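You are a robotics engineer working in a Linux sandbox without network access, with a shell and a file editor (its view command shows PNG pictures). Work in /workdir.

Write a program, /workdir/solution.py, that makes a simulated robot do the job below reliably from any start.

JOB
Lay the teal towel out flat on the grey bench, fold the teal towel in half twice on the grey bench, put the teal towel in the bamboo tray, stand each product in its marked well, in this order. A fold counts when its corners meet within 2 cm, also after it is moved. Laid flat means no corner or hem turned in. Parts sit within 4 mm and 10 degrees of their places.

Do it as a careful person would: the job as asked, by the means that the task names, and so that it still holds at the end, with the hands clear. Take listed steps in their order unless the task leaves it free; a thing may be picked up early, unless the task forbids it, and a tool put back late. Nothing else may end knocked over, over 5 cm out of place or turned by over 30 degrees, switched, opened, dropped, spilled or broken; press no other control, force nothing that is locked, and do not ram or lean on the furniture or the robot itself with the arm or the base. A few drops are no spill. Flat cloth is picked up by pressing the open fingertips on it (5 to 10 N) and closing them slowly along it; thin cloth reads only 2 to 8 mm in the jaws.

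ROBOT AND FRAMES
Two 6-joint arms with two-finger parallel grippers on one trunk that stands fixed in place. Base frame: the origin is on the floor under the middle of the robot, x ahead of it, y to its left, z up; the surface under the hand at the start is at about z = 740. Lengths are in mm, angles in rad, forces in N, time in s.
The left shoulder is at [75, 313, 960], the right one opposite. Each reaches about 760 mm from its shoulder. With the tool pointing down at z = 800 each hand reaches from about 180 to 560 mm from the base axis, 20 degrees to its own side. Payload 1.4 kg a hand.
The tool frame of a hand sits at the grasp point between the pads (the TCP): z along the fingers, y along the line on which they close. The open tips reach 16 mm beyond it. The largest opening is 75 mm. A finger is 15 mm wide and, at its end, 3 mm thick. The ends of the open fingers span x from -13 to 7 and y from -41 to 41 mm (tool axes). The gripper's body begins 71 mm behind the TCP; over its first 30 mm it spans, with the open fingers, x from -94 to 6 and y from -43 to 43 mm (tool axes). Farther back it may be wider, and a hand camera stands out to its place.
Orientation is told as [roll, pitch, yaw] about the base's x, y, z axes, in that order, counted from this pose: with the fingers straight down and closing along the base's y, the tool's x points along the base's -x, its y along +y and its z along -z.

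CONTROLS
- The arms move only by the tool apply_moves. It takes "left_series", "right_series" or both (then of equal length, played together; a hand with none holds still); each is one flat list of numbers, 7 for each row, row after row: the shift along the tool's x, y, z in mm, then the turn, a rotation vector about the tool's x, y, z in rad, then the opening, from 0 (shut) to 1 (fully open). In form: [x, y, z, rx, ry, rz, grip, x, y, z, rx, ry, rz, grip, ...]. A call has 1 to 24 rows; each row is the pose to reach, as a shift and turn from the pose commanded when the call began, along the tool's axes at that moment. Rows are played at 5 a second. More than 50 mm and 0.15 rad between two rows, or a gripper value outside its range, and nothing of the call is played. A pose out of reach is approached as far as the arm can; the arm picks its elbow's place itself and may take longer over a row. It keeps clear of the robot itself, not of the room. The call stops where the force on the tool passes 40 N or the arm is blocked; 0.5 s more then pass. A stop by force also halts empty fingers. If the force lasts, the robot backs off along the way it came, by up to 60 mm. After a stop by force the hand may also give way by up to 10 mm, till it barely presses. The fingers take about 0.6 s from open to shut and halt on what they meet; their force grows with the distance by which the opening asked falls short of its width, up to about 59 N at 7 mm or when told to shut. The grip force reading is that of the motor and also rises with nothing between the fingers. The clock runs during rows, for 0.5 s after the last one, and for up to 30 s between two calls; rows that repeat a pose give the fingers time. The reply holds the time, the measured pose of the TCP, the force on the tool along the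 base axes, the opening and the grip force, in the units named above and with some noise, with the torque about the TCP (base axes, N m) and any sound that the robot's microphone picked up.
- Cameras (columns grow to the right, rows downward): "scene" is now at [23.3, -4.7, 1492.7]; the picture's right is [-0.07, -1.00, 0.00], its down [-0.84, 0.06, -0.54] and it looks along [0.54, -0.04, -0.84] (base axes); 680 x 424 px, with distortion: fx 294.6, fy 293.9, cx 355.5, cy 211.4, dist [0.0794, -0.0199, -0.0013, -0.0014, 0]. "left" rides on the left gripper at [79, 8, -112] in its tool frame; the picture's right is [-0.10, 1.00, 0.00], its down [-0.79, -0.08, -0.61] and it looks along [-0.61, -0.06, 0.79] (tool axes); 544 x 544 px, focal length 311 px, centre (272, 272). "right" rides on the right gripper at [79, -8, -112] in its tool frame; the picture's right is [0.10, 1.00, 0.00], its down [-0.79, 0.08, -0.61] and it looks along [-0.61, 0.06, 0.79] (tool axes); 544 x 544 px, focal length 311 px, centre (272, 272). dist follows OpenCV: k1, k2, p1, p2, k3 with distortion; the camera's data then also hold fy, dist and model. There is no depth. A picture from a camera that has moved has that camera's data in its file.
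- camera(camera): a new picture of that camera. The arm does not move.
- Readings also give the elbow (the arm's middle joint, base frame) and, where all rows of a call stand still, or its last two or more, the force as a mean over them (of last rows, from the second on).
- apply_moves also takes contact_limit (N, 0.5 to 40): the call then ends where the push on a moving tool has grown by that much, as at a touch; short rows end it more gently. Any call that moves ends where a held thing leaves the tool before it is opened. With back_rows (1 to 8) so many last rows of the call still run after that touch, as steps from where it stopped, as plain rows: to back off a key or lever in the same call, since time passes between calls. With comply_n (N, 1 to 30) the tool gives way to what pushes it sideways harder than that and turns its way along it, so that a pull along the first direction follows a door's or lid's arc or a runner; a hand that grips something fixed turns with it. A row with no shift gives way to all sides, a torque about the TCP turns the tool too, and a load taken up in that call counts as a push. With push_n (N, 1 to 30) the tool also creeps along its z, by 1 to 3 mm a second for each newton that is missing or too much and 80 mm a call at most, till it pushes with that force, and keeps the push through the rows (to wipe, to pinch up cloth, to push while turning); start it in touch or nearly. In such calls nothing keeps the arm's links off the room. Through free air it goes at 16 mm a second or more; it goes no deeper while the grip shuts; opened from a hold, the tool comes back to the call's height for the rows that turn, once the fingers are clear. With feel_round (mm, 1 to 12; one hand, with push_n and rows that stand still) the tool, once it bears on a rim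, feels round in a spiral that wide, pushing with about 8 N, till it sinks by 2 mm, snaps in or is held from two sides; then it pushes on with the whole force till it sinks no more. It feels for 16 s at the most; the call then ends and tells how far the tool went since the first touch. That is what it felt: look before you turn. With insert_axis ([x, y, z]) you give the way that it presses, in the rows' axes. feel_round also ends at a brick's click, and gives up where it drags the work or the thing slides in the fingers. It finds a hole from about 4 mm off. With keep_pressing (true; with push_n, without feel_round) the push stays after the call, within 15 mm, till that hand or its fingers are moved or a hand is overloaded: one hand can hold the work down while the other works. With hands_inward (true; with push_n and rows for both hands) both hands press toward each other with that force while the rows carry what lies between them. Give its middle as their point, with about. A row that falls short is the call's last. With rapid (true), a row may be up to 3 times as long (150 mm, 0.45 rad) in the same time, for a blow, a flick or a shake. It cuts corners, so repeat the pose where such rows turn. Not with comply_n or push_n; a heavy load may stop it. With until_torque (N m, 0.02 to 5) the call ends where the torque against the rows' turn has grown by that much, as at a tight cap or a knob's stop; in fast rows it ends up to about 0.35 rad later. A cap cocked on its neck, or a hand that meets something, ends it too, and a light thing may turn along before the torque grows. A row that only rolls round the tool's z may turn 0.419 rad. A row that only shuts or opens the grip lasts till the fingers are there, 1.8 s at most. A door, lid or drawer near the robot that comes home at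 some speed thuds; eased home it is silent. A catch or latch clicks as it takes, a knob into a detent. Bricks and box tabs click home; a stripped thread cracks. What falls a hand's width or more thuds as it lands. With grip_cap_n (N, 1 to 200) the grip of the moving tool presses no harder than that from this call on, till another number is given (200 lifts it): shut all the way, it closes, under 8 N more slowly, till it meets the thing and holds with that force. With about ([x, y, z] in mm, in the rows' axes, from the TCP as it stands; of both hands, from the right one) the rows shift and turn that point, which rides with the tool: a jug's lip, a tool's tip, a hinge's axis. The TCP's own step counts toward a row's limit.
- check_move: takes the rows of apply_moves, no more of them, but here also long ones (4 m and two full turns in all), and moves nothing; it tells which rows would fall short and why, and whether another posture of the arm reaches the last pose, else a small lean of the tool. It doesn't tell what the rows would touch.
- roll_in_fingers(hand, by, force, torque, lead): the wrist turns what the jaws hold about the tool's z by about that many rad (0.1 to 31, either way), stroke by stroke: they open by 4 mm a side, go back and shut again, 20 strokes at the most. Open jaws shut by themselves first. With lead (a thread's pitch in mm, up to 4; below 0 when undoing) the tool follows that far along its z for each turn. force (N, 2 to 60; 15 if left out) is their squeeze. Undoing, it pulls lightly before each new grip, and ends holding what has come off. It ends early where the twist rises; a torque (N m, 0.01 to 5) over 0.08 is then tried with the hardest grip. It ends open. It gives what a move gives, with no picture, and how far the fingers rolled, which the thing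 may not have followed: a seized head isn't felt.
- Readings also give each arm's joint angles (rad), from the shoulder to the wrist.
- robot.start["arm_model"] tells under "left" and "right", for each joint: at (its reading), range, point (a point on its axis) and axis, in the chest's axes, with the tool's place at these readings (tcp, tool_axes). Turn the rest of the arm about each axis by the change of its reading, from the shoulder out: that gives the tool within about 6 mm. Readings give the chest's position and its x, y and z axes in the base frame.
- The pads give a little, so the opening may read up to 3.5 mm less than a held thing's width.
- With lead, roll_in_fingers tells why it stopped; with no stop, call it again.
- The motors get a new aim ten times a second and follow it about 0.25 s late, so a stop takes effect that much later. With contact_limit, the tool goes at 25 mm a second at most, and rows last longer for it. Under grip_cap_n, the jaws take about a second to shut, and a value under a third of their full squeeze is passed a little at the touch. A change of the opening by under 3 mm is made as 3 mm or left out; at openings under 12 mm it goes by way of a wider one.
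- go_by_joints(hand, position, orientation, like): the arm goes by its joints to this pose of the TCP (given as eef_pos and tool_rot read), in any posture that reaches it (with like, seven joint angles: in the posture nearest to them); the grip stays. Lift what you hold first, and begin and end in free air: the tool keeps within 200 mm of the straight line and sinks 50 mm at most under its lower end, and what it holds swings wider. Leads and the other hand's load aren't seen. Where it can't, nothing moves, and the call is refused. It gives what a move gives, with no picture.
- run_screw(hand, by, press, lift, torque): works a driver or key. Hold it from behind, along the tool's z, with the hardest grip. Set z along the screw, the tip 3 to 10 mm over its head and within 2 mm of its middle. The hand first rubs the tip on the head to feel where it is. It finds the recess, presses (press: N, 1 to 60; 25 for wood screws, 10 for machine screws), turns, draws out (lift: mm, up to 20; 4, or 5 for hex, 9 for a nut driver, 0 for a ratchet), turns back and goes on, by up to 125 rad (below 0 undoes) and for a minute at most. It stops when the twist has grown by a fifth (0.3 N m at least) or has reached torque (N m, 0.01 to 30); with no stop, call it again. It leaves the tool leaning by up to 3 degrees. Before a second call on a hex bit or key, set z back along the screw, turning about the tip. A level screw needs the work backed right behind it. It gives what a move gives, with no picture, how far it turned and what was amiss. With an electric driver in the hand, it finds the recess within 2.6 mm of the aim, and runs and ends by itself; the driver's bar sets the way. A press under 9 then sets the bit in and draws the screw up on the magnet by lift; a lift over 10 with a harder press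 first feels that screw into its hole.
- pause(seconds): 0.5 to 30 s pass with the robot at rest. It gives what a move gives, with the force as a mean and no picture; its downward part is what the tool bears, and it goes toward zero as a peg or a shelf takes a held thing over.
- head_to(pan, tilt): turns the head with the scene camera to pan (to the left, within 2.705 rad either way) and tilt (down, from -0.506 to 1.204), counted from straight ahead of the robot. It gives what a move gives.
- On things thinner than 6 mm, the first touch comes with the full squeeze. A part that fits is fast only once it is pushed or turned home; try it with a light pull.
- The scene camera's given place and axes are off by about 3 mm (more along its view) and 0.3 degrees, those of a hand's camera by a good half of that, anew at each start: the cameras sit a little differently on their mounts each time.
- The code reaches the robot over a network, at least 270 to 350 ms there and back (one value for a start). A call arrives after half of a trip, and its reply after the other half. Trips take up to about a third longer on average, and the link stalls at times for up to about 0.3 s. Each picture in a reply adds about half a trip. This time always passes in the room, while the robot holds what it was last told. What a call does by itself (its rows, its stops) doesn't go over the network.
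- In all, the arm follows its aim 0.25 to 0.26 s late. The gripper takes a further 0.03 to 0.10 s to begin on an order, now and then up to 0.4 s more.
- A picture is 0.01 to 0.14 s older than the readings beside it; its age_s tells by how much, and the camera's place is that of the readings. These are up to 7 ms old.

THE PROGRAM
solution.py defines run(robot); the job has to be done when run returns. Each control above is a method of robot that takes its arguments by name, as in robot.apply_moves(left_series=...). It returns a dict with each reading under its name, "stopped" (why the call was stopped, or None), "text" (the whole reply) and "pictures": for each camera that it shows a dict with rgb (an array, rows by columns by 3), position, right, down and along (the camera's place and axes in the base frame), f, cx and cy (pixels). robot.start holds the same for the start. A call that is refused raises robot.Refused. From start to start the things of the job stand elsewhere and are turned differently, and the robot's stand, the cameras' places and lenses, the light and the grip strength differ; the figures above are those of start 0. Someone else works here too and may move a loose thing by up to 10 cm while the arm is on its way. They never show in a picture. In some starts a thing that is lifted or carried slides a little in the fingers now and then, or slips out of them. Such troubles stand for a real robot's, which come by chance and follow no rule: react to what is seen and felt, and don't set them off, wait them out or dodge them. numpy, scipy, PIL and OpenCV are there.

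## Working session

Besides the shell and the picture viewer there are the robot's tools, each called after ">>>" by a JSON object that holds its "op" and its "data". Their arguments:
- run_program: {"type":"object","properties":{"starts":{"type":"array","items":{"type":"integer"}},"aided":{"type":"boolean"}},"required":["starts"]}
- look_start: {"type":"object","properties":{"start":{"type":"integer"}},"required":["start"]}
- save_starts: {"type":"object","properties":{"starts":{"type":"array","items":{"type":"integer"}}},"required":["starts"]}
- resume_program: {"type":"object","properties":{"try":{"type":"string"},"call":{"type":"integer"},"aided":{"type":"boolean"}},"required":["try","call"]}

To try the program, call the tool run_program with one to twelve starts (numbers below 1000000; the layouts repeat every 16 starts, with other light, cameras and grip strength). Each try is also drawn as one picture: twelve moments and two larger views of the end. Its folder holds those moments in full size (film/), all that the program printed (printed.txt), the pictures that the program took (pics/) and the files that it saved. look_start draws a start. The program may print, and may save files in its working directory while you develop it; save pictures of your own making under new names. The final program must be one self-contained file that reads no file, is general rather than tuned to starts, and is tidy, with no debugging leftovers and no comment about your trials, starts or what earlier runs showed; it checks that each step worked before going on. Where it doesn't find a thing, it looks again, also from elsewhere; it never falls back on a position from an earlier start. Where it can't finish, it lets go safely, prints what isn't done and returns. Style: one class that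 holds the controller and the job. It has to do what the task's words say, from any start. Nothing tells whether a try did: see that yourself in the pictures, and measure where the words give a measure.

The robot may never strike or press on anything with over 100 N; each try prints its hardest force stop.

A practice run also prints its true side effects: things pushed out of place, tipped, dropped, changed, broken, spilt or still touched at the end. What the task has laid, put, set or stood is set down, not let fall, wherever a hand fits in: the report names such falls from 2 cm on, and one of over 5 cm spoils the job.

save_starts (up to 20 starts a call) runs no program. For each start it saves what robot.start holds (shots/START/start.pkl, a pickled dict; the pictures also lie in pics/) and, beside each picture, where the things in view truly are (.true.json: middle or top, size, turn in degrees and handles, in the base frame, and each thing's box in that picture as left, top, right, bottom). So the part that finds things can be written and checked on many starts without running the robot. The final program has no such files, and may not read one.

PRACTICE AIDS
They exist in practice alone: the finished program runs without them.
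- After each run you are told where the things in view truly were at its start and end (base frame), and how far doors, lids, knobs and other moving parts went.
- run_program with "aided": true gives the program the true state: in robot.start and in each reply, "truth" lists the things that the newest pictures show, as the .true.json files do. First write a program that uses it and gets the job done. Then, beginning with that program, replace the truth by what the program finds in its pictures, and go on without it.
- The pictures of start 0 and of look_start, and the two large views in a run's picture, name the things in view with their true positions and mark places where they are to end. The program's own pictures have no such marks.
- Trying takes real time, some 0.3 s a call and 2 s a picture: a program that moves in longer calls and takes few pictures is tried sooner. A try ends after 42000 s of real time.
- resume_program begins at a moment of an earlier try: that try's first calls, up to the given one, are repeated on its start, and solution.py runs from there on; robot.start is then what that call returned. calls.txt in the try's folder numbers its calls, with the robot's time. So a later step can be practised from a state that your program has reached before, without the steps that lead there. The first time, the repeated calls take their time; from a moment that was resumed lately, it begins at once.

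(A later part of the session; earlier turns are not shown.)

View /workdir/tmp/a.png

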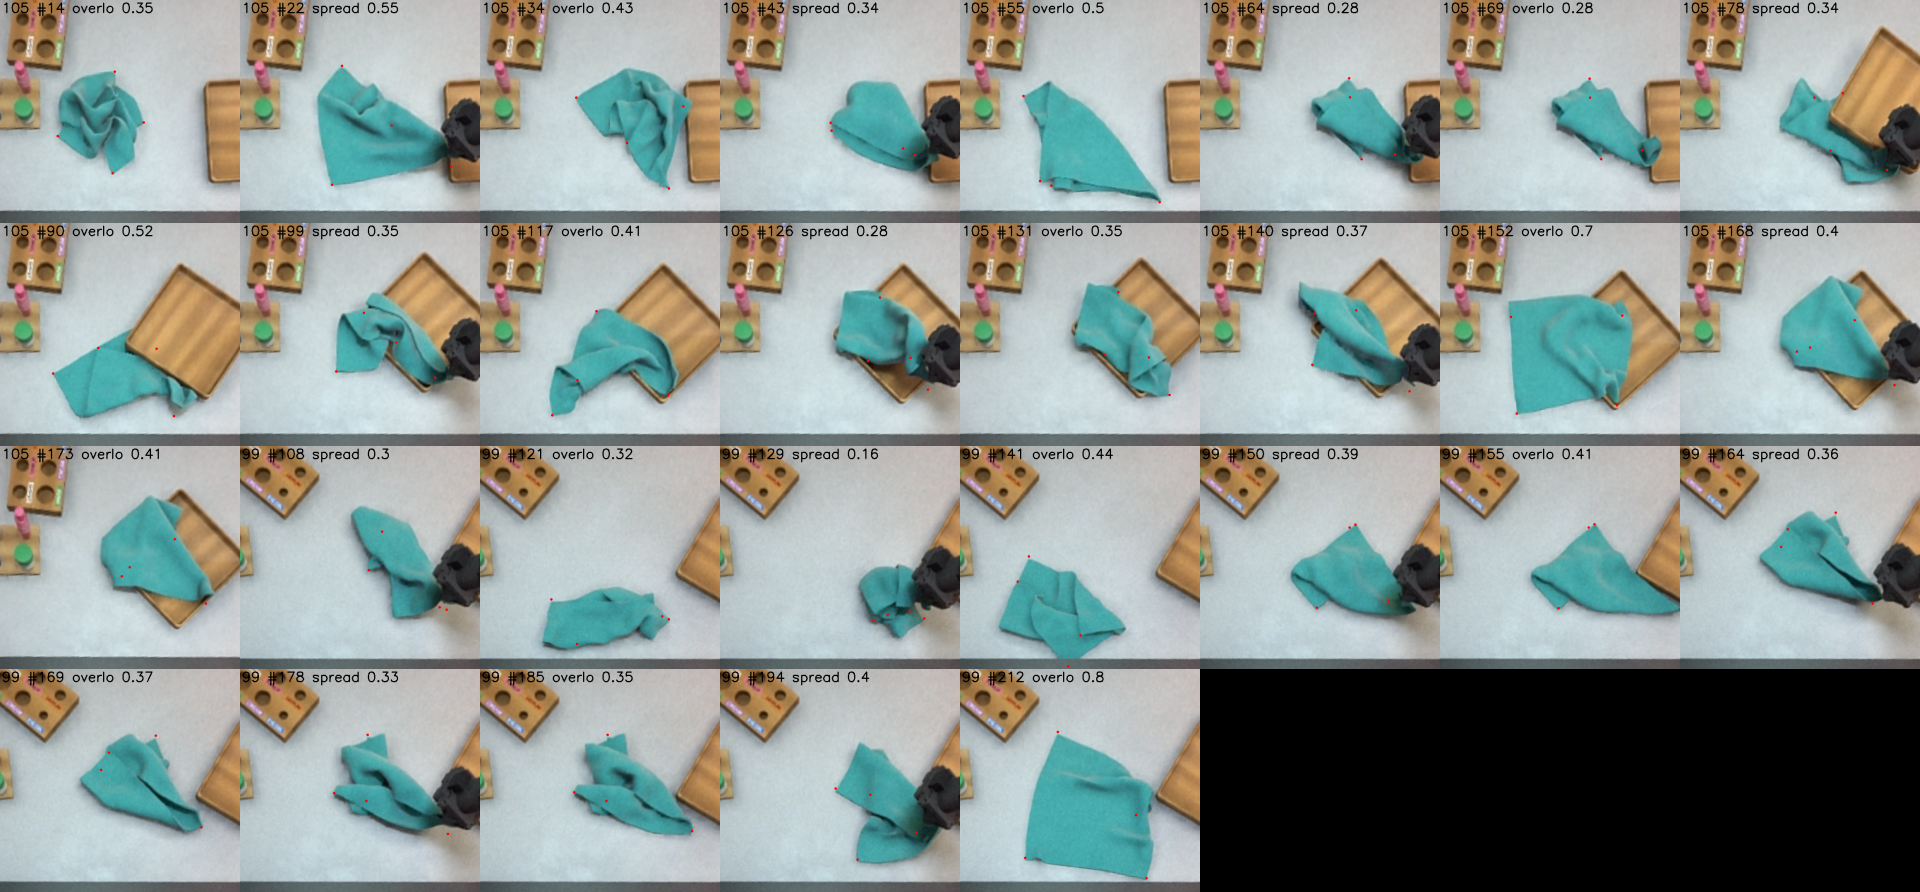

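```bash
cd /workdir && wc -l src/*.py && cat src/a_head.py src/b_arm.py
```

```text
  316 src/a_head.py
  165 src/b_arm.py
  289 src/c_see.py
  103 src/d_towel.py
  137 src/d_wares.py
  324 src/e_cloth.py
   64 src/f_wares.py
  225 src/g_place.py
  102 src/h_job.py
 1725 total
"""Lay the towel flat, fold it twice, put it in the tray and stand the products in the caddy.

Lengths are in mm and angles in degrees, unless a name or comment says otherwise. A pose is a pair
(position, rotation matrix) in the base frame. The job thinks in true poses: the arms' joint offsets
are measured with the cameras first, and every command and reading is corrected for them.
"""
from contextlib import suppress
from functools import cache
from itertools import product

import cv2
import numpy as np
from scipy.ndimage import gaussian_filter1d, minimum_filter1d
from scipy.spatial.transform import Rotation

HANDS = ("left", "right")
SIDE = {"left": 1, "right": -1}
UP = np.array([0.0, 0.0, 1.0])
TOOL_DOWN = np.diag([-1.0, 1.0, -1.0])
TIP = 16.0          # the fingertips reach this far beyond the TCP
OPEN = 75.0
BENCH = 740.0
CLOTH = 745.0       # the top of one layer of towel
SAFE = 912.0        # from this height a hand and what it holds pass over the tallest product
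DECK = (155, 865)   # the robot's own deck ends at this x and this z
TOWEL = 315.0
CADDY_TOP = 760.0
WELL_FLOOR = 747.0
WOOD = np.array([0.80, 0.56, 0.31])  # colours are relative to the bench's grey

# Balls (x, y, z, radius) in the tool frame that cover the camera, the wrist and the gripper's body.
BALLS = np.array([[92, 0, -115, 20], [-44, 0, -166, 42], [-44, 0, -110, 42],
                  [-5, 28, -80, 18], [-5, -28, -80, 18], [-85, 28, -80, 18], [-85, -28, -80, 18]])

# By the number of layers: where a corner is pinched (along and across), the opening, the fingers' roll, how much
# that grows as they close, and their least tilt.
PINCHES = {1: (19, 16, 42, 5, 0, 0), 2: (13, 17, 54, 8, 22, 35), 4: (18, 76, 66, 14, 36, 0)}
# By the number of layers and the hand: how far short of the near corner the hand lets go, and how far inwards.
# The first fold is laid a little askew, as the outer layer loses that much on its longer way round the second,
# and a little over, as the lowest layer falls behind when the stack is drawn into the tray.
FOLDS = {1: {"right": (17, -9), "left": (30, 6)}, 2: {"right": (25, -1), "left": (25, -14)}}
NEAT = 22.5         # corners that meet within 2 cm look at most this far apart, with the cloth's thickness
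ATTEMPTS = 5

SPINS = range(-180, 180, 20)  # the grasps that are considered for a product
TILTS = (0, 10, 20, 30, 35, 40, 45, 50, 55, 60)
ANY_TILTS = range(-130, 131, 10)
TIGHT = -10         # the least clearance of a grasp that is tried
NUDGES = ((0, 0), (-1.2, 0), (1.5, 0), (0, 0), (-3, 0), (3, 0), (0, 1.5), (0, -1.5))  # ahead and aside, try by try
GRIP = 30           # N
# The hand camera's views of things near the left arm and far from it: distance, yaw, tilt and roll.
NEAR_VIEWS = [(260, 70, 20, 0), (260, 0, 20, 0), (260, -70, 20, 0)]
FAR_VIEWS = [(280, -60, 20, 30), (340, 0, 35, 0), (280, 60, 20, -30)]

# Each product's radius and height, the radius of its cap and the cap's colour.
SHAPES = {
    "cleanser": (16, 88, 11.2, (1.15, 1.10, 1.05)),
    "toner": (14, 80, 9.8, (1.15, 0.60, 0.80)),
    "serum": (12, 66, 8.4, (1.00, 0.48, 0.16)),
    "mask": (21, 42, 20.7, (0.42, 0.90, 0.58)),
    "cream": (18, 40, 17.7, (0.60, 0.38, 0.80)),
    "eye gel": (9.5, 56, 6.6, (0.33, 0.53, 0.85)),
}

# Each product's well in the caddy's frame (x, y, radius) and the colour of the well's label.
WELLS = {
    "cleanser": (-64, 38.3, 17.2, (1.12, 1.06, 1.00)),
    "toner": (0, 38.3, 15.2, (0.95, 0.42, 0.52)),
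    "serum": (64, 38.3, 13.2, (0.95, 0.40, 0.12)),
    "mask": (-64, -23.9, 22.2, (0.35, 0.75, 0.45)),
    "cream": (0, -23.9, 19.2, (0.60, 0.37, 0.72)),
    "eye gel": (64, -23.9, 10.7, (0.30, 0.45, 0.75)),
}


# ------------------------------------------------------------------ geometry

def heading(angle):
    return np.array([np.cos(np.radians(angle)), np.sin(np.radians(angle)), 0.0])


def bearing(v):
    return np.degrees(np.arctan2(v[1], v[0]))


def unit(v):
    return v / np.maximum(np.linalg.norm(v, axis=-1, keepdims=True), 1e-9)


def at_height(p, z):
    return np.array([p[0], p[1], z], float)


def turn(vector):
    return Rotation.from_rotvec(vector).as_matrix()


def rotvec(R):
    return Rotation.from_matrix(R).as_rotvec()


def halfway(R, S):
    return turn(rotvec(S @ R.T) / 2) @ R


def swing(a, b):
    """The least rotation that takes the direction a to b."""
    return turn(unit(np.cross(a, b)) * np.arccos(np.clip(unit(a) @ unit(b), -1, 1)))


def wrapped(angle):
    return (angle + 180) % 360 - 180


def squared(angle):
    """The angle from the nearest of the base's axes."""
    return (angle + 45) % 90 - 45


def facing(yaw=0.0, tilt=0.0, roll=0.0):
    """A tool orientation. With a positive tilt the fingers point towards yaw, away from the camera."""
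    return Rotation.from_euler("ZYX", [yaw, -tilt, roll], degrees=True).as_matrix() @ TOOL_DOWN


def leaning(R, towards, angle):
    """R with the fingers swung by angle towards a bearing."""
    return turn(np.radians(angle) * heading(towards - 90)) @ R


def by_tips(p, R):
    """The pose that puts the middle of the fingertips at p."""
    return np.asarray(p, float) - TIP * R[:, 2], R


def in_base(tool, held):
    """A product's pose in the base frame, from the tool's pose and its own in the tool's frame."""
    p, R = tool
    return np.r_[p + R @ held[:3], R @ held[3:]]


def in_tool(tool, pose):
    p, R = tool
    return np.r_[(pose[:3] - p) @ R, pose[3:] @ R]


def arm_base(hand):
    return np.array([60.0, 300.0 * SIDE[hand], 960.0])


def arm_joints(hand, p, R):
    """A point on each joint's axis, the axes, the share of each of the arm's ten errors (six offsets and
    four gains) in each joint's angle, and the angle that is left to the nearest joint limit."""
    base = arm_base(hand)
    wrist = p - 166.5 * R[:, 2] - 44.3 * R[:, 0]
    out = heading(bearing(wrist - base))
    across = np.cross(UP, out)
    pitch = np.arctan2(R[:, 2] @ out, R[2, 2]) % (2 * np.pi)
    link = out * np.sin(pitch) + UP * np.cos(pitch)
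    shoulder, knuckle = base + 20 * out, wrist - 73.8 * link
    span = knuckle - shoulder
    bend = np.arccos(np.clip((span @ span - 264 ** 2 - 252.2 ** 2) / (2 * 264 * 252.2), -1, 1))
    lift = np.arctan2(span @ out, span[2]) - np.arctan2(252.2 * np.sin(bend), 264 + 252.2 * np.cos(bend))
    elbow = shoulder + 264 * (out * np.sin(lift) + UP * np.cos(lift))
    normal = np.cross(across, link)
    roll = np.arctan2(R[:, 0] @ np.cross(R[:, 2], normal), R[:, 0] @ normal)
    spare = min(1.536 - abs(pitch - lift - bend - 0.24), 2.06 - abs(roll), 2.8 - bend,
                (510 - np.linalg.norm(span)) / 150)
    gains = np.eye(6, 4) * [np.arctan2(out[1], out[0]), lift - 0.6, bend - 1.5, pitch - lift - bend - 0.8]
    return (np.array([base, shoulder, elbow, knuckle, wrist, wrist]),
            np.array([UP, across, across, across, -normal, R[:, 2]]), np.c_[np.eye(6), gains], np.degrees(spare))


def wrist_balls(hand, p, R):
    """Balls (x, y, z, radius) that cover the hand, the wrist and its motors."""
    pivots, axes, _, _ = arm_joints(hand, p, R)
    return np.r_[np.c_[BALLS[:, :3] @ R.T + p, BALLS[:, 3]],
                 [[*(pivots[4] + 72 * axes[4]), 40], [*pivots[3], 45], [*(0.7 * pivots[3] + 0.3 * pivots[2]), 40]]]


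def hand_balls(opening):
    """Balls (x, y, z, radius) in the tool frame that cover the hand closely; the fingers' ends come first."""
    fingers = [(x, side * (opening / 2 + y), z, 2) for z, thick, back in
               ((15, 2, -7), (0, 6, -22), (-16, 11, -40), (-32, 17, -59), (-50, 25, -80), (-70, 25, -80))
               for side in (-1, 1) for x in (5, back / 2, back) for y in (1, thick)]
    body = [(x, y, z, 12) for x in (-6, -44, -82) for y in (-31, -10, 10, 31) for z in (-83, -105)]
    return np.r_[fingers, body, [(x, 0, -108, 12) for x in (15, 35, 55)], BALLS[:3]]


def project(view, points):
    """Pixels of points; points behind the camera land far outside the picture."""
    x, y, z = np.moveaxis((np.asarray(points, float) - view["eye"]) @ view["axes"], -1, 0)
    x, y = (np.where(z > 10, v / np.maximum(z, 10), 9).clip(-2, 2) for v in (x, y))
    k1, k2, p1, p2 = view["dist"][:4]
    r = x * x + y * y
    s = 1 + k1 * r + k2 * r * np.minimum(r, 2.5)
    return np.stack([x * s + 2 * p1 * x * y + p2 * (r + 2 * x * x),
                     y * s + 2 * p2 * x * y + p1 * (r + 2 * y * y)], -1) * view["focal"] + view["centre"]


def locate(view, pixels, z):
    """The points at height z that show at these pixels."""
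    aim = (np.asarray(pixels, float) - view["centre"]) / view["focal"]
    ray = aim.copy()
    for _ in range(8):
        points = view["eye"] + 100 * np.concatenate([ray, np.ones_like(ray[..., :1])], -1) @ view["axes"].T
        ray += aim - (project(view, points) - view["centre"]) / view["focal"]
    rays = points - view["eye"]
    return view["eye"] + rays * ((z - view["eye"][2]) / np.minimum(rays[..., 2], -1e-6))[..., None]


def sample(image, pixels, outside=0):
    """Image values at an array of pixels with two leading dimensions."""
    return cv2.remap(image, pixels.astype("f4"), None, cv2.INTER_LINEAR, borderValue=(outside,) * 3)


def ground(x0, x1, y0, y1, z, step):
    """A level grid of points: its columns run along x and its rows along y."""
    x, y = np.meshgrid(np.arange(x0, x1, step), np.arange(y0, y1, step))
    return np.dstack([x, y, np.full(x.shape, z)]).astype(float)


def placed(pose, points):
    """Points of a thing's own frame in the base frame; its pose is (x, y, yaw)."""
    return np.asarray(points, float) @ turn(np.radians(pose[2]) * UP).T + at_height(pose, 0)


# ------------------------------------------------------------------ edge models
# An edge model is a list of (candidates, normal, contrast, coarse). Of the candidate points the one that lies
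# outermost in a picture makes the edge; contrast weighs the colour step that is met going along the normal.

def box_edges(half, profile, contrast, spacing, margin, coarse=True, centre=(0, 0), sides=(0, 90, 180, 270)):
    edges = []
    for angle in sides:
        normal, along = heading(angle), heading(angle + 90)
        reach, length = abs(normal[:2] @ half), abs(along[:2] @ half) - margin
        for t in np.linspace(-length, length, max(3, int(2 * length / spacing))):
            points = [at_height(centre, z) + (reach + out) * normal + t * along for out, z in profile]
            edges.append(((points * 3)[:3], normal, contrast, coarse))
    return edges


def caddy_edges():
    edges = box_edges((100, 65), [(0, BENCH), (0, CADDY_TOP)], (-0.6, 0, 1), 8, 6)
    for x, y, radius, colour in WELLS.values():
        for normal in map(heading, range(0, 360, 12)):
            edges.append(([(x, y, CADDY_TOP) + radius * normal] * 3, normal, (1, 0.7, 0.3), False))
        edges += box_edges((25.2, 5.8), [(0, CADDY_TOP)], unit(WOOD - colour), 6, 3, False, (x, label_row(y)))
    return edges


def label_row(well_y):
    return 13.8 if well_y > 0 else -54.9


def product_model(name):
    """A product as seen from the side, with x across, y towards the camera and z along its axis from its middle:
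    points on its edges, the edges' directions, the end face that each needs in view, and points in its cap."""
    radius, height, cap, _ = SHAPES[name]
    top = height / 2
    edges = [((side * (radius if z < top - 21 else cap), 0, z), UP, 0)
             for side in (-1, 1) for z in np.r_[np.linspace(5 - top, top - 24, 5), top - 13, top - 5]]
    for angle in range(15, 360, 30):
        edges.append((cap * heading(angle) + top * UP, heading(angle + 90), angle > 180))
    for angle in range(30, 360, 60):
        edges.append(((radius - 0.7) * heading(angle) - top * UP, heading(angle + 90), -(angle > 180)))
    inside = [(x * cap, y * cap, top + z) for x, y, z in ((0, 0.3, -2), (-0.6, 0, -4), (0.6, 0, -4), (0, 1, -8))]
    return *(np.array(column, float) for column in zip(*edges)), np.array(inside)


def product_outline(name, pose, eye):
    """Points on a product's exact outline as seen from the eye, the outline's normals there, and each point's
    part: 0 for the sides, 1 for the foot and 2 for the cap's end."""
    radius, height, cap, _ = SHAPES[name]
    axis = unit(pose[3:])
    across = unit(np.cross(eye - pose[:3], axis))
    towards = np.cross(axis, across)
    z = np.r_[3:height - 24:2, height - 11:height - 1:2][:, None]
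    r = np.where(z < height - 24, radius, cap)
    sine = (r / ((eye - pose[:3]) @ towards)).clip(0, 1)
    normals = [sine * towards + side * np.sqrt(1 - sine ** 2) * across for side in (-1, 1)]
    points = [pose[:3] + (z - height / 2) * axis + r * normal for normal in normals]
    angles = np.radians(np.arange(4, 360, 8))[:, None]
    out = np.cos(angles) * across + np.sin(angles) * towards
    for end, r, rounding in ((-axis, radius, 2.0), (axis, cap, 0.8)):
        rim = pose[:3] + (height / 2 - rounding) * end + (r - rounding) * out
        outermost = ((eye - rim) * out).sum(1) * ((eye - rim) @ end) < 0
        normal = unit(np.cross(np.cross(axis, out), eye - rim))
        normal *= np.sign((normal * (out + end)).sum(1, keepdims=True))
        points.append((rim + rounding * normal)[outermost])
        normals.append(normal[outermost])
    return np.concatenate(points), np.concatenate(normals), np.repeat([0, 0, 1, 2], list(map(len, points)))


def underside(name, poses):
    """The height of a product's lowest point."""
    x, y, z = unit(poses[..., 3:]).T
    return poses[..., 2] - SHAPES[name][1] / 2 * abs(z) - SHAPES[name][0] * np.hypot(x, y)


def righted(pose):
    """A product's pose, made upright if it nearly is."""
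    return np.r_[pose[:3], UP] if pose[5] > 0.99 else pose


def chroma(rgb):
    log = np.log(np.asarray(rgb, "f4") + 0.06)
    return log - log.mean(-1, keepdims=True)


EDGES = {name: [np.array(column) for column in zip(*edges)] for name, edges in {
    "bench": box_edges((425, 596), [(0, BENCH)], (-0.3, -0.3, -0.3), 12, 15),
    "tray": box_edges((120, 120), [(0, BENCH), (0, BENCH + 20), (-2, BENCH + 22)], (-0.6, 0, 1), 8, 16),
    "caddy": caddy_edges(),
}.items()}
FURNITURE = list(EDGES)


class Unfinished(Exception):
    """A step of the job can't be completed."""


class Job:
    """The controller of the two arms and the job that it does."""

    def __init__(self, robot):
        self.robot = robot
        self.reading = robot.start
        self.errors = {hand: np.zeros(10) for hand in HANDS}  # of the joints' readings, see arm_joints
        self.mounts = {camera: np.zeros(6) for camera in HANDS + ("scene",)}
        self.sent = {hand: self.read_pose(hand) for hand in HANDS}  # the commanded poses, in the readings' terms
        self.opening = {hand: OPEN for hand in HANDS}
        self.things = {}    # name: (x, y, yaw)
        self.products = {}  # name: middle and axis, as last seen
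        self.stood = set()  # the products that are in their wells
        self.head = robot.start["head pan, tilt"]
        self.taken_at = None  # where the left hand can set down the product that it holds
        self.lane = 0.0     # y of the middle of the free strip of bench in front of the robot

    # -------------------------------------------------------------- poses

    def read_pose(self, hand):
        angles = self.reading[hand + "_tool_rot"]
        return np.array(self.reading[hand + "_eef_pos"]), Rotation.from_euler("xyz", angles).as_matrix() @ TOOL_DOWN

    def true_pose(self, hand, p, R):
        """Where the tool truly is when it reads as (p, R)."""
        pivots, axes, shares, _ = arm_joints(hand, p, R)
        for pivot, twist in zip(pivots[::-1], turn(axes * (shares @ self.errors[hand])[:, None])[::-1]):
            p, R = pivot + twist @ (p - pivot), twist @ R
        return p, R

    def as_read(self, hand, p, R):
        """How the tool reads when it truly is at (p, R)."""
        read_p, read_R = p, R
        for _ in range(4):
            true_p, true_R = self.true_pose(hand, read_p, read_R)
            read_p, read_R = read_p + p - true_p, turn(rotvec(R @ true_R.T @ read_R))
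        return read_p, read_R

    def pose(self, hand):
        return self.true_pose(hand, *self.read_pose(hand))

    def aim(self, hand, shift=(0, 0, 0)):
        """The commanded pose, shifted."""
        p, R = self.true_pose(hand, *self.sent[hand])
        return p + shift, R

    def tips(self, hand):
        p, R = self.pose(hand)
        return p + TIP * R[:, 2]

    def gap(self, hand):
        return self.reading[hand + "_finger_gap"]

    def room(self, hand, p, R):
        """How well a pose keeps clear of the joint limits, the robot's deck and the bench; below zero it doesn't."""
        balls, radii = BALLS[:, :3] @ R.T + p, BALLS[:, 3]
        deck = np.maximum(balls[:, 0] - DECK[0], balls[:, 2] - DECK[1]) - radii
        return min(arm_joints(hand, *self.as_read(hand, p, R))[3], deck.min() / 2, (balls[:, 2] - radii - BENCH).min())

    def eased(self, hand, tips, R):
        """The pose with the fingertips at tips and, of the orientations near R that have room, the nearest."""
        out = bearing(np.asarray(tips) - arm_base(hand))
        best = (-np.inf, None)
        for twist, lean in sorted(product((0, 6, -6, 12, -12, 20, -20), (0, 7, -7, 14, -14, 21, 28, 36, 45)),
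                                  key=np.linalg.norm):
            pose = by_tips(tips, leaning(turn(np.radians(twist) * UP) @ R, out, lean))
            room = self.room(hand, *pose)
            if room > 3:
                return pose
            best = max(best, (room, pose), key=lambda option: option[0])
        return best[1]

    def station(self, spots):
        """Poses for the hands' (fingertips, orientation): eased, and leaning inwards if the wrists would meet."""
        for lean in range(0, 36, 5):
            middle = np.mean([tips for tips, _ in spots.values()], 0)
            poses = {hand: self.eased(hand, tips, leaning(R, bearing(middle - tips), lean))
                     for hand, (tips, R) in spots.items()}
            if len(poses) == 1:
                break
            a, b = (wrist_balls(hand, *self.as_read(hand, *pose)) for hand, pose in poses.items())
            if (np.linalg.norm(a[:, None, :3] - b[:, :3], axis=2) - a[:, 3:] - b[:, 3]).min() > 35:
                break
        return poses

    # -------------------------------------------------------------- moving

    def play(self, rows, **options):
        """Play each hand's rows of (position, rotation, opening in mm). Tells whether they all ran."""
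        for first in range(0, len(next(iter(rows.values()))), 24):
            series = {}
            for hand, own in rows.items():
                origin, frame = self.sent[hand]
                numbers = series[hand + "_series"] = []
                for p, R, self.opening[hand] in own[first:first + 24]:
                    p, R = self.sent[hand] = self.as_read(hand, p, R)
                    numbers += np.r_[(p - origin) @ frame, rotvec(frame.T @ R), self.opening[hand] / OPEN].tolist()
            self.reading = self.robot.apply_moves(**series, **options)
            ran = not self.reading["stopped"] and "out of reach" not in self.reading["text"]
            if not ran or "push_n" in options:
                self.sent.update({hand: self.read_pose(hand) for hand in rows})
            if not ran:
                return False
        return True

    def move(self, paths, step=40, opening=None, rest=1, **options):
        """Move the hands together, each through its list of poses, in rows of at most step mm."""
        rows = {hand: [self.aim(hand)] for hand in paths}
        for poses in zip(*paths.values()):
            legs = {hand: (*rows[hand][-1], p - rows[hand][-1][0], rotvec(R @ rows[hand][-1][1].T))
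                    for hand, (p, R) in zip(paths, poses)}
            count = 1 + int(max(max(np.linalg.norm(shift) / step, np.linalg.norm(twist) / 0.13)
                                for _, _, shift, twist in legs.values()))
            for hand, (p, R, shift, twist) in legs.items():
                rows[hand] += [(p + shift * i / count, turn(twist * i / count) @ R) for i in range(1, count + 1)]
        return self.play({hand: [(*pose, self.opening[hand] if opening is None else opening)
                                 for pose in own[1:] + own[-1:] * rest] for hand, own in rows.items()}, **options)

    def shift(self, hands, by, **options):
        return self.move({hand: [self.aim(hand, by)] for hand in hands}, **options)

    def carry(self, stations, **options):
        """Move through stations, each the (fingertips, orientation) of every hand that moves."""
        poses = [self.station(spots) for spots in stations]
        return self.move({hand: [pose[hand] for pose in poses] for hand in poses[0]}, **options)

    def travel(self, poses, **options):
        """Take the hands to these poses by a way that passes over everything on the bench. Where the arms are
        stopped, they back away from the robot and from each other and try again."""
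        for _ in range(3):
            stations = [{} for _ in range(6)]
            for hand, (p, R) in poses.items():
                start, start_R = self.aim(hand)
                start, end = start + TIP * start_R[:, 2], p + TIP * R[:, 2]
                middle_R = halfway(start_R, R)
                if np.linalg.norm(rotvec(R @ start_R.T)) > 2:  # the short way round may pass the wrist's stop
                    middle_R = facing(bearing((start + end) / 2 - arm_base(hand)), 20)
                turns = start_R, halfway(start_R, middle_R), middle_R, halfway(middle_R, R), R
                for station, tips, own_R in zip(stations, np.linspace(start, end, 5), turns):
                    station[hand] = at_height(tips, max(tips[2], SAFE - TIP)), own_R
                stations[-1][hand] = end, R
            self.carry(stations, **options)
            off = max(np.linalg.norm(self.tips(hand) - tips) for hand, (tips, _) in stations[-1].items())
            if 12 < off < 35:
                self.sent.update({hand: self.read_pose(hand) for hand in poses})
                self.carry(stations[-1:], **options)
            if off < 35:
                return True
            for hand in poses:
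                ahead = np.clip(340 - self.pose(hand)[0][0], -30, 45)
                self.shift([hand], (ahead, 15 * SIDE[hand], 25), step=15)
        return False

    def park(self, hands=HANDS):
        """Move the hands out of the scene camera's view of the bench."""
        places = {hand: np.array([260, 470 * SIDE[hand], 960]) for hand in hands}
        poses = {hand: (p, facing()) for hand, p in places.items() if np.linalg.norm(self.pose(hand)[0] - p) > 20}
        if poses:
            self.travel(poses, step=46)
```

```bash
cd /workdir && cat src/e_cloth.py
```

```text
    # -------------------------------------------------------------- handling the towel

    def find_lane(self, view):
        """The middle of the free strip of bench between the tray and the goods."""
        grid = ground(200, 565, -500, 450, BENCH + 8, 2)
        red, _, blue = np.moveaxis(sample(view["rgb"], project(view, grid)), -1, 0)
        wooden = grid[(red > 1.5 * blue + 0.1).sum(1) > 2, 0, 1]
        right = placed(self.things["tray"], [(x, y, 0) for x in (-120, 120) for y in (-120, 120)])[:, 1].max()
        left = wooden[wooden > right + 100].min(initial=450)
        margin = min(175, (left - right) / 2)
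        return np.clip(-60, right + margin, left - margin)

    def pinch_pose(self, hand, point, yaw):
        """The tool's orientation for a pinch at a point, as upright as there is room for; None if there is none."""
        room, tilt = max(((min(self.room(hand, *by_tips(point + lift * UP, facing(yaw, tilt))) for lift in (-10, 70)), tilt)
                          for tilt in range(-30, 41, 10)), key=lambda option: min(option[0], 10) - abs(option[1]) / 10)
        return facing(yaw, tilt) if room > 2 else None

    def press(self, spots, opening, depth=14):
        """Set the fingertips down on the cloth, each hand at its (point, rotation), and press with some 8 N."""
        self.move({hand: [by_tips(p + 14 * UP, R)] for hand, (p, R) in spots.items()}, opening=opening)
        self.move({hand: [by_tips(p + at_height(p - self.tips(hand), -depth), R)] for hand, (p, R) in spots.items()},
                  step=8)

    def pinch(self, spots, opening, depth=14, sweeps=None):
        """Press the open fingers on the cloth and close them slowly along it. With a sweep (direction, roll) the
        leading finger stays where it is, and the hand rolls on so that the other one keeps down on the bench."""
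        self.press(spots, opening, depth)
        pressed = {hand: self.aim(hand) for hand in spots}

        def row(hand, index, gap):
            p, R = pressed[hand]
            direction, roll = sweeps[hand] if sweeps else (np.zeros(3), 0)
            closed = (opening - max(gap, 6)) / 2
            share = min(1, (opening / max(gap, 6) - 1) / (opening / 20 - 1))
            tips = p + TIP * R[:, 2] + closed * direction - 0.6 * (index % 2) * UP
            return *by_tips(tips, leaning(R, bearing(direction), share * roll)), gap

        for _ in range(4):
            if self.play({hand: [row(hand, i, gap) for i, gap in enumerate(
                    [*np.linspace(self.opening[hand], min(13, self.opening[hand]), 13)[1:], 0, 0])] for hand in spots}):
                break
            self.opening.update({hand: self.gap(hand) * (self.gap(hand) > 13) for hand in spots})
            self.move({hand: [row(hand, 0, self.gap(hand))[:2]] for hand in spots}, step=8)

    def holds(self, hand):
        return self.opening[hand] == 0 and self.gap(hand) > 1.2

    def set_opening(self, hands, opening):
        self.play({hand: [(*self.aim(hand), opening)] for hand in hands})

    def rise(self, hands, by=50):
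        """Lift the hands, also where a first call ends because the fingers turn out to be empty."""
        tops = [{hand: (self.tips(hand) + by * UP, self.aim(hand)[1]) for hand in hands}]
        return self.carry(tops, step=25, rest=0) or self.carry(tops, step=25, rest=0)

    def drape(self, stations, **options):
        """Carry the cloth through stations. Tells whether the hands got there and still hold it."""
        return self.carry(stations, **options) and all(self.holds(hand) for hand in stations[0])

    def let_go(self, hands=HANDS, opening=45):
        self.set_opening(hands, opening)
        self.rise(hands, 60)
        self.park(hands)

    def take_corner(self, hand, corner, grips):
        """Pinch a corner, seen as (point, inward bearing, merit), and lift it a little. Gives the twist of the grip
        that held, or None."""
        point, inward, merit = corner
        for inset, aside, twist, opening in grips:
            def spot():
                place = point + inset * heading(inward) - aside * SIDE[hand] * heading(inward + 90)
                return place, self.pinch_pose(hand, place, inward + twist * SIDE[hand])

            place, R = spot()
            if R is None:
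                continue
            if self.pose(hand)[0][2] < 830:
                self.move({hand: [by_tips(place + 75 * UP, R)]}, opening=OPEN)
            else:
                self.travel({hand: by_tips(place + 75 * UP, R)}, opening=OPEN)
            near = [c for c in self.towel_corners(self.look(hand), point[2])
                    if np.linalg.norm(c[0] - point) < 25 and abs(wrapped(c[1] - inward)) < 30]
            if near:
                point, inward, _ = near[0]
            elif merit > 10:
                return None
            place, better = spot()
            self.pinch({hand: (place, R if better is None else better)}, opening)
            self.rise([hand], 45)
            if self.holds(hand):
                return twist
        return None

    def spread(self, first, shake):
        """Take the towel by this corner and the next, let it hang and lay it down again; with shake it first hangs
        by the one alone. Tells whether the towel was taken up at all."""
        flip = 180 * (abs(wrapped(first[1] - 35)) > 100)
        twists = {"right": self.take_corner("right", first, [(24, 0, flip, 42), (33, 0, flip, 50), (40, 0, flip, 62)])}
        if twists["right"] is None:
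            self.let_go(["right"])
            return False
        way = [(300, -110, 845, 38, 0), (305, -169, 795, 60, 25)]
        if shake:
            spot = self.tips("right")
            way[:1] = [(spot[0], spot[1] - self.lane, 900, 30, 10), (470, 30, 1100, 45, 45), (420, -20, 960, 50, 25)]
        held = self.drape([{"right": (np.array([x, self.lane + y, z]), facing(yaw, tilt))}
                           for x, y, z, yaw, tilt in way], step=30)

        def adjacent(corner):
            """How much a corner looks like the other end of a hem that leads to the right hand."""
            hem = self.tips("right") - corner[0]
            twist = wrapped(corner[1] - bearing(hem))
            return (corner[2] - 0.4 * min(abs(twist - 45), abs(twist + 45) + 15)
                    - max(0, abs(np.linalg.norm(hem) - 265) - 45) / 3)

        second = max(self.towel_corners(self.look("scene")), key=adjacent, default=None) if held else None
        if second:
            flip = 180 * (abs(wrapped(second[1] + 35)) > 100)
            grips = [(28, 14, 45, 42), (28, 14, 45, 46), (33, 0, 0, 54)] if not flip else [(26, 0, 180, 44)] * 2
            twists["left"] = self.take_corner("left", second, grips)
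        if twists.get("left") is None:
            self.carry([{"right": (at_height(self.tips("right"), CLOTH + 10), self.aim("right")[1])}], step=20)
            self.let_go()
            return True
        half = np.clip(np.linalg.norm(self.tips("left") - self.tips("right")) / 2 - 3, 105, 130)

        def hem(x, z, reach):
            return {hand: (np.array([x, self.lane + half * SIDE[hand], z]),
                           leaning(leaning(facing((twists[hand] % 180 * 0.9 - 52) * SIDE[hand]), -90 * SIDE[hand], 17),
                                   0, reach)) for hand in HANDS}

        self.carry([hem(330, 880, 10), hem(450, 1025, 25), hem(530, 1045, 38)], step=30)
        self.lay_down([hem(440, 890, 20), hem(325, 778, 5), hem(275, 757, -5), hem(250, 753, -12), hem(250, 741, -12)])
        return True

    def lay_down(self, stations):
        """Lay the hanging towel down along stations, also if one hand has lost it, and let go."""
        if not self.carry(stations, step=20):
            self.carry(stations[1:], step=20)
        self.let_go()

    def redrape(self, quad, far):
        """Lift the towel by its far or its near corners till it hangs free, and lay it down again. The way down
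        starts at a shallow slope, so that the lower hem trails and isn't tucked under."""
        right, left = quad[[1, 2] if far else [0, 3]]
        across = unit(left - right)
        along = np.cross(UP, across) * (1 if far else -1)
        holding = self.take_edge({"right": (right, along, across), "left": (left, along, -across)}, 1)
        if holding is None:
            return self.let_go()
        half = (TOWEL - sum(inset for inset, _ in holding.values())) / 2 - 6
        if far:
            way = [(450, 850, 0), (330, 1045, 0), (212, 1050, -10), (285, 1000, -5), (505, 775, 0), (525, 751, 0)]
        else:
            way = [(320, 850, 10), (470, 1045, 35), (595, 1050, 55), (520, 1000, 45), (300, 775, 10), (280, 751, 0)]
        stations = [{hand: (np.array([x, self.lane + half * SIDE[hand], z]), leaning(facing(-90 * SIDE[hand]), 0, lean))
                     for hand in HANDS} for x, z, lean in way]
        self.carry(stations[:3], step=30, rest=5)
        self.lay_down(stations[3:])

    def smooth(self, quad):
        """Draw the two near corners towards the robot and apart, with the shut fingers pressing on them."""
        spots, ends = {}, {}
        for hand, corner in (("right", quad[0]), ("left", quad[3])):
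            R = leaning(leaning(facing(-60 * SIDE[hand]), -90 * SIDE[hand], 10), 0, -8)
            spots[hand] = corner + 28 * unit(quad.mean(0) - corner), R
            ends[hand] = by_tips((225, self.lane + 141 * SIDE[hand], CLOTH - 13), R)
        if self.travel({hand: by_tips(p + 50 * UP, R) for hand, (p, R) in spots.items()}, opening=0):
            self.press(spots, 0, 12)
            self.move({hand: [pose] for hand, pose in ends.items()}, step=10)
            self.rise(HANDS, 60)

    def lay_flat(self):
        """Get the towel to lie flat in the lane, with four free corners. Gives those."""
        smoothed = lifts = misses = 0
        for _ in range(30):
            view = self.overlook()
            quad, sides, area = self.towel_quad(view)
            corners = self.towel_corners(view)
            free = [next((c for c in corners if np.linalg.norm(c[0] - q) < 15 and c[2] > 0
                          and abs(wrapped(c[1] - bearing(quad.mean(0) - q))) < 25), None) for q in quad]
            near, far = (bool(area > least and free[i] and free[i - 3] and 265 < sides[i] < 335)
                         for i, least in ((3, 0.45), (1, 0.6)))
            self.robot.p('FLAT', round(area, 3), sides.round(), [bool(f) for f in free], quad[[0, 3], :2].round().tolist())
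            in_lane = (abs(quad[[0, 3], :2] - [(220, self.lane - 157), (220, self.lane + 157)]) < 35).all()
            if area > 0.955 and all(free) and sides.min() > 290 and in_lane:
                return quad
            if area > (0.72 if near else 0.85) and smoothed < 1 + (area > 0.85):
                smoothed += 1
                self.smooth(quad)
                continue
            smoothed = 0
            if (near or far) and lifts % 4 < 3:
                self.redrape(quad, far and (not near or lifts % 2 == 1))
            else:
                corners.sort(key=lambda c: abs(wrapped(c[1] - 10)) / 12 - c[2])
                corners = [free[0]] * near + corners[:3] + [(quad.mean(0), 30, 0)]
                taken = self.spread(corners[misses % len(corners)], lifts > 0 and not near)
                misses = 0 if taken else misses + 1
            lifts += 1
        raise Unfinished("the towel won't lie flat")

    def take_edge(self, grips, layers):
        """Pinch and raise corners that lie in so many layers; a grip is (corner, along, across), two directions into
        the cloth, and the fingers close along the first. Gives each hand's way across and its tilt, or None."""
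        back, across_by, opening, roll, more_roll, least_tilt = PINCHES[layers]
        holding = {}

        def sweep(hand, p, R):
            along = grips[hand][1]
            tips = p + TIP * R[:, 2] + opening / 2 * along
            return along, next((angle for angle in range(more_roll, 0, -2)
                                if self.room(hand, *by_tips(tips, leaning(R, bearing(along), angle))) > 1), 0)

        def spot(hand, height):
            corner, along, across = grips[hand]
            point = at_height(corner + back * along + across_by * across, BENCH + 4.5 * layers)
            for tilt in range(least_tilt, 41, 5):
                R = leaning(facing(bearing(across), tilt), bearing(along), roll)
                if self.room(hand, *by_tips(point, R)) > 3:
                    break
            return point + height * UP, R

        if not self.travel(self.station({hand: spot(hand, 60) for hand in grips}), opening=OPEN):
            return None
        for _ in range(3):
            empty = [hand for hand in grips if hand not in holding]
            for hand in empty:
                corner, along, across = grips[hand]
                grips[hand] = self.towel_end(self.look(hand), corner, -along, across, 4.5 * layers), along, across
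                if grips[hand][0] is None:
                    return None
            poses = self.station({hand: spot(hand, 0) for hand in grips})
            poses = {hand: poses[hand] for hand in empty}
            self.pinch({hand: (p + TIP * R[:, 2], R) for hand, (p, R) in poses.items()}, opening,
                       14 + 4 * (layers == 4), {hand: sweep(hand, *pose) for hand, pose in poses.items()})
            taken = {hand: ((self.tips(hand) - grips[hand][0]) @ grips[hand][2],
                            np.degrees(np.arcsin(poses[hand][1][:, 2] @ grips[hand][2]))) for hand in empty}
            self.rise(empty, 28)
            holding.update({hand: taken[hand] for hand in empty if self.holds(hand)})
            if len(holding) == len(grips):
                return holding
            self.shift([hand for hand in empty if hand not in holding], 30 * UP, opening=OPEN)
            back, opening, roll = back + 2, min(OPEN, opening + 6), roll + 3
        return None

    def fold(self, quad, layers):
        """Fold the far edge onto the near one."""
        along = unit(quad[0] + quad[3] - quad[1] - quad[2])
        across = {hand: SIDE[hand] * np.cross(UP, along) for hand in HANDS}
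        holding = self.take_edge({"right": (quad[1], along, across["right"]),
                                  "left": (quad[2], along, across["left"])}, layers)
        if holding is None:
            return self.let_go()
        x, y, _ = quad[[0, 3]].mean(0)  # the rising hands draw the towel off the robot and to the middle of the lane
        drawn = np.array([max(0, 280 - x), np.clip(self.lane + 5 - y, -15, 15) * (layers == 1), 0])
        ends = {"right": quad[0] + drawn, "left": quad[3] + drawn}
        span = np.linalg.norm(self.tips("left") - self.tips("right"))

        def station(before, height, trail):
            tips = {hand: at_height(ends[hand] - (short + before) * along + (holding[hand][0] + inwards) * across[hand],
                                    BENCH + 7 * layers + height) for hand, (short, inwards) in FOLDS[layers].items()}
            strain = max(0, np.linalg.norm(tips["left"] - tips["right"]) - span - 4)
            return {hand: (tips[hand] + strain / 2 * across[hand],
                           leaning(facing(bearing(across[hand]), holding[hand][1]), bearing(-along), trail))
                    for hand in HANDS}

        # The way down is steep, so that the flap doesn't drag the towel along, and ends with the hem lying flat.
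        for way in ([(200, 80, 0), (178, 152, 0), (135, 122, 0), (95, 94, 0), (60, 70, 0)], [(25, 40, 20)],
                    [(11, 22, 35), (0, 9, 40)]):
            if not self.drape([station(*place) for place in way], step=12):
                self.carry([station(25, 40, 20), station(0, 12, 30)], step=12)
                break
            seen = {hand: self.towel_end(self.look(hand), ends[hand], along, across[hand], 4.5 * layers)
                    for hand in HANDS}
            moved = {hand: corner - ends[hand] for hand, corner in seen.items() if corner is not None}
            for hand in HANDS:
                ends[hand] = ends[hand] + moved.get(hand, sum(moved.values()))
                if hand in moved: self.robot.p('W', hand, ends[hand], None, (self.tips(hand) - ends[hand]).round(), np.round(holding[hand]))
        aside = {hand: self.aim(hand)[1][:, 1] * np.sign(self.aim(hand)[1][2, 1]) for hand in HANDS}
        self.play({hand: [(*self.aim(hand, (gap - 5) / 2 * aside[hand]), gap) for gap in (12, 20, 28, 36, 44, 44)]
                   for hand in HANDS})
        self.carry([station(-4, 27, 34), station(-18, 42, 26), station(-18, 90, 10)], step=10)

    def slide(self, middle, goal, angle):
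        """Press the open fingers on the middle of the folded towel, turn it by an angle and slide it to a goal. The
        hand goes a little beyond both, as the arm and the cloth give."""
        way = at_height(goal, 0) - at_height(middle, 0)
        way, angle = way + unit(way) * min(12, np.linalg.norm(way)), angle + np.clip(angle / 2, -13, 13)
        R = facing(35 - angle / 2)
        if self.travel(self.station({"right": (middle + 45 * UP, R)}), opening=OPEN):
            self.press({"right": (middle, R)}, OPEN, 9)
            start = at_height(middle, self.aim("right")[0][2] - TIP)
            self.carry([{"right": (start + share ** 2 * way, turn(np.radians(share * angle) * UP) @ R)}
                        for share in (0.25, 0.5, 0.75, 1)], step=12)
            self.rise(["right"], 60)

    def stroke(self, quad):
        """Hold the stack down where its creases meet and stroke its top layer out towards the loose corners."""
        out, side = unit(quad[3] - quad[2]), unit(quad[3] - quad[0])
        middle = at_height(quad.mean(0), BENCH + 20)
        pin = middle - 44 * (out + side), leaning(facing(45), bearing(out + side), 20)
        R = leaning(facing(-30), bearing(-2 * out - side), 25)
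        way = [at_height(middle + ahead * out + aside * side, BENCH + z)
               for ahead, aside, z in ((0, 36, 60), (0, 36, 30), (5, 38, 13), (76, 56, 13), (100, 62, 30))]
        self.travel(self.station({"right": (pin[0] + 40 * UP, pin[1]), "left": (way[0], R)}), opening=24)
        self.press({"right": pin}, 24, 22)
        self.carry([{"left": (p, R)} for p in way[1:]], step=8)
        self.rise(HANDS, 50)

    def put_in_tray(self, quad):
        """Take the stack by the middle of its first crease, which faces the tray, and draw it over the rim."""
        along, across = unit(quad[3] - quad[0]), unit(quad[1] - quad[0])
        holding = self.take_edge({"right": (quad[0], along, across)}, 4)
        if holding:
            tray = self.things["tray"]
            yaw = squared(tray[2])
            middle = at_height(tray, 0) + (holding["right"][0] - TOWEL / 4) * heading(yaw)
            way = [(at_height(self.tips("right"), 790), leaning(facing(bearing(across)), bearing(along), 25))]
            way += [(middle + back * heading(yaw + 90) + z * UP, leaning(facing(yaw), yaw + 90, lean))
                    for back, z, lean in ((110, 815, 20), (-25, 805, 20), (-45, 765, 28))]
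            self.drape([{"right": spot} for spot in way], step=12)
        self.let_go(["right"], 55)
```

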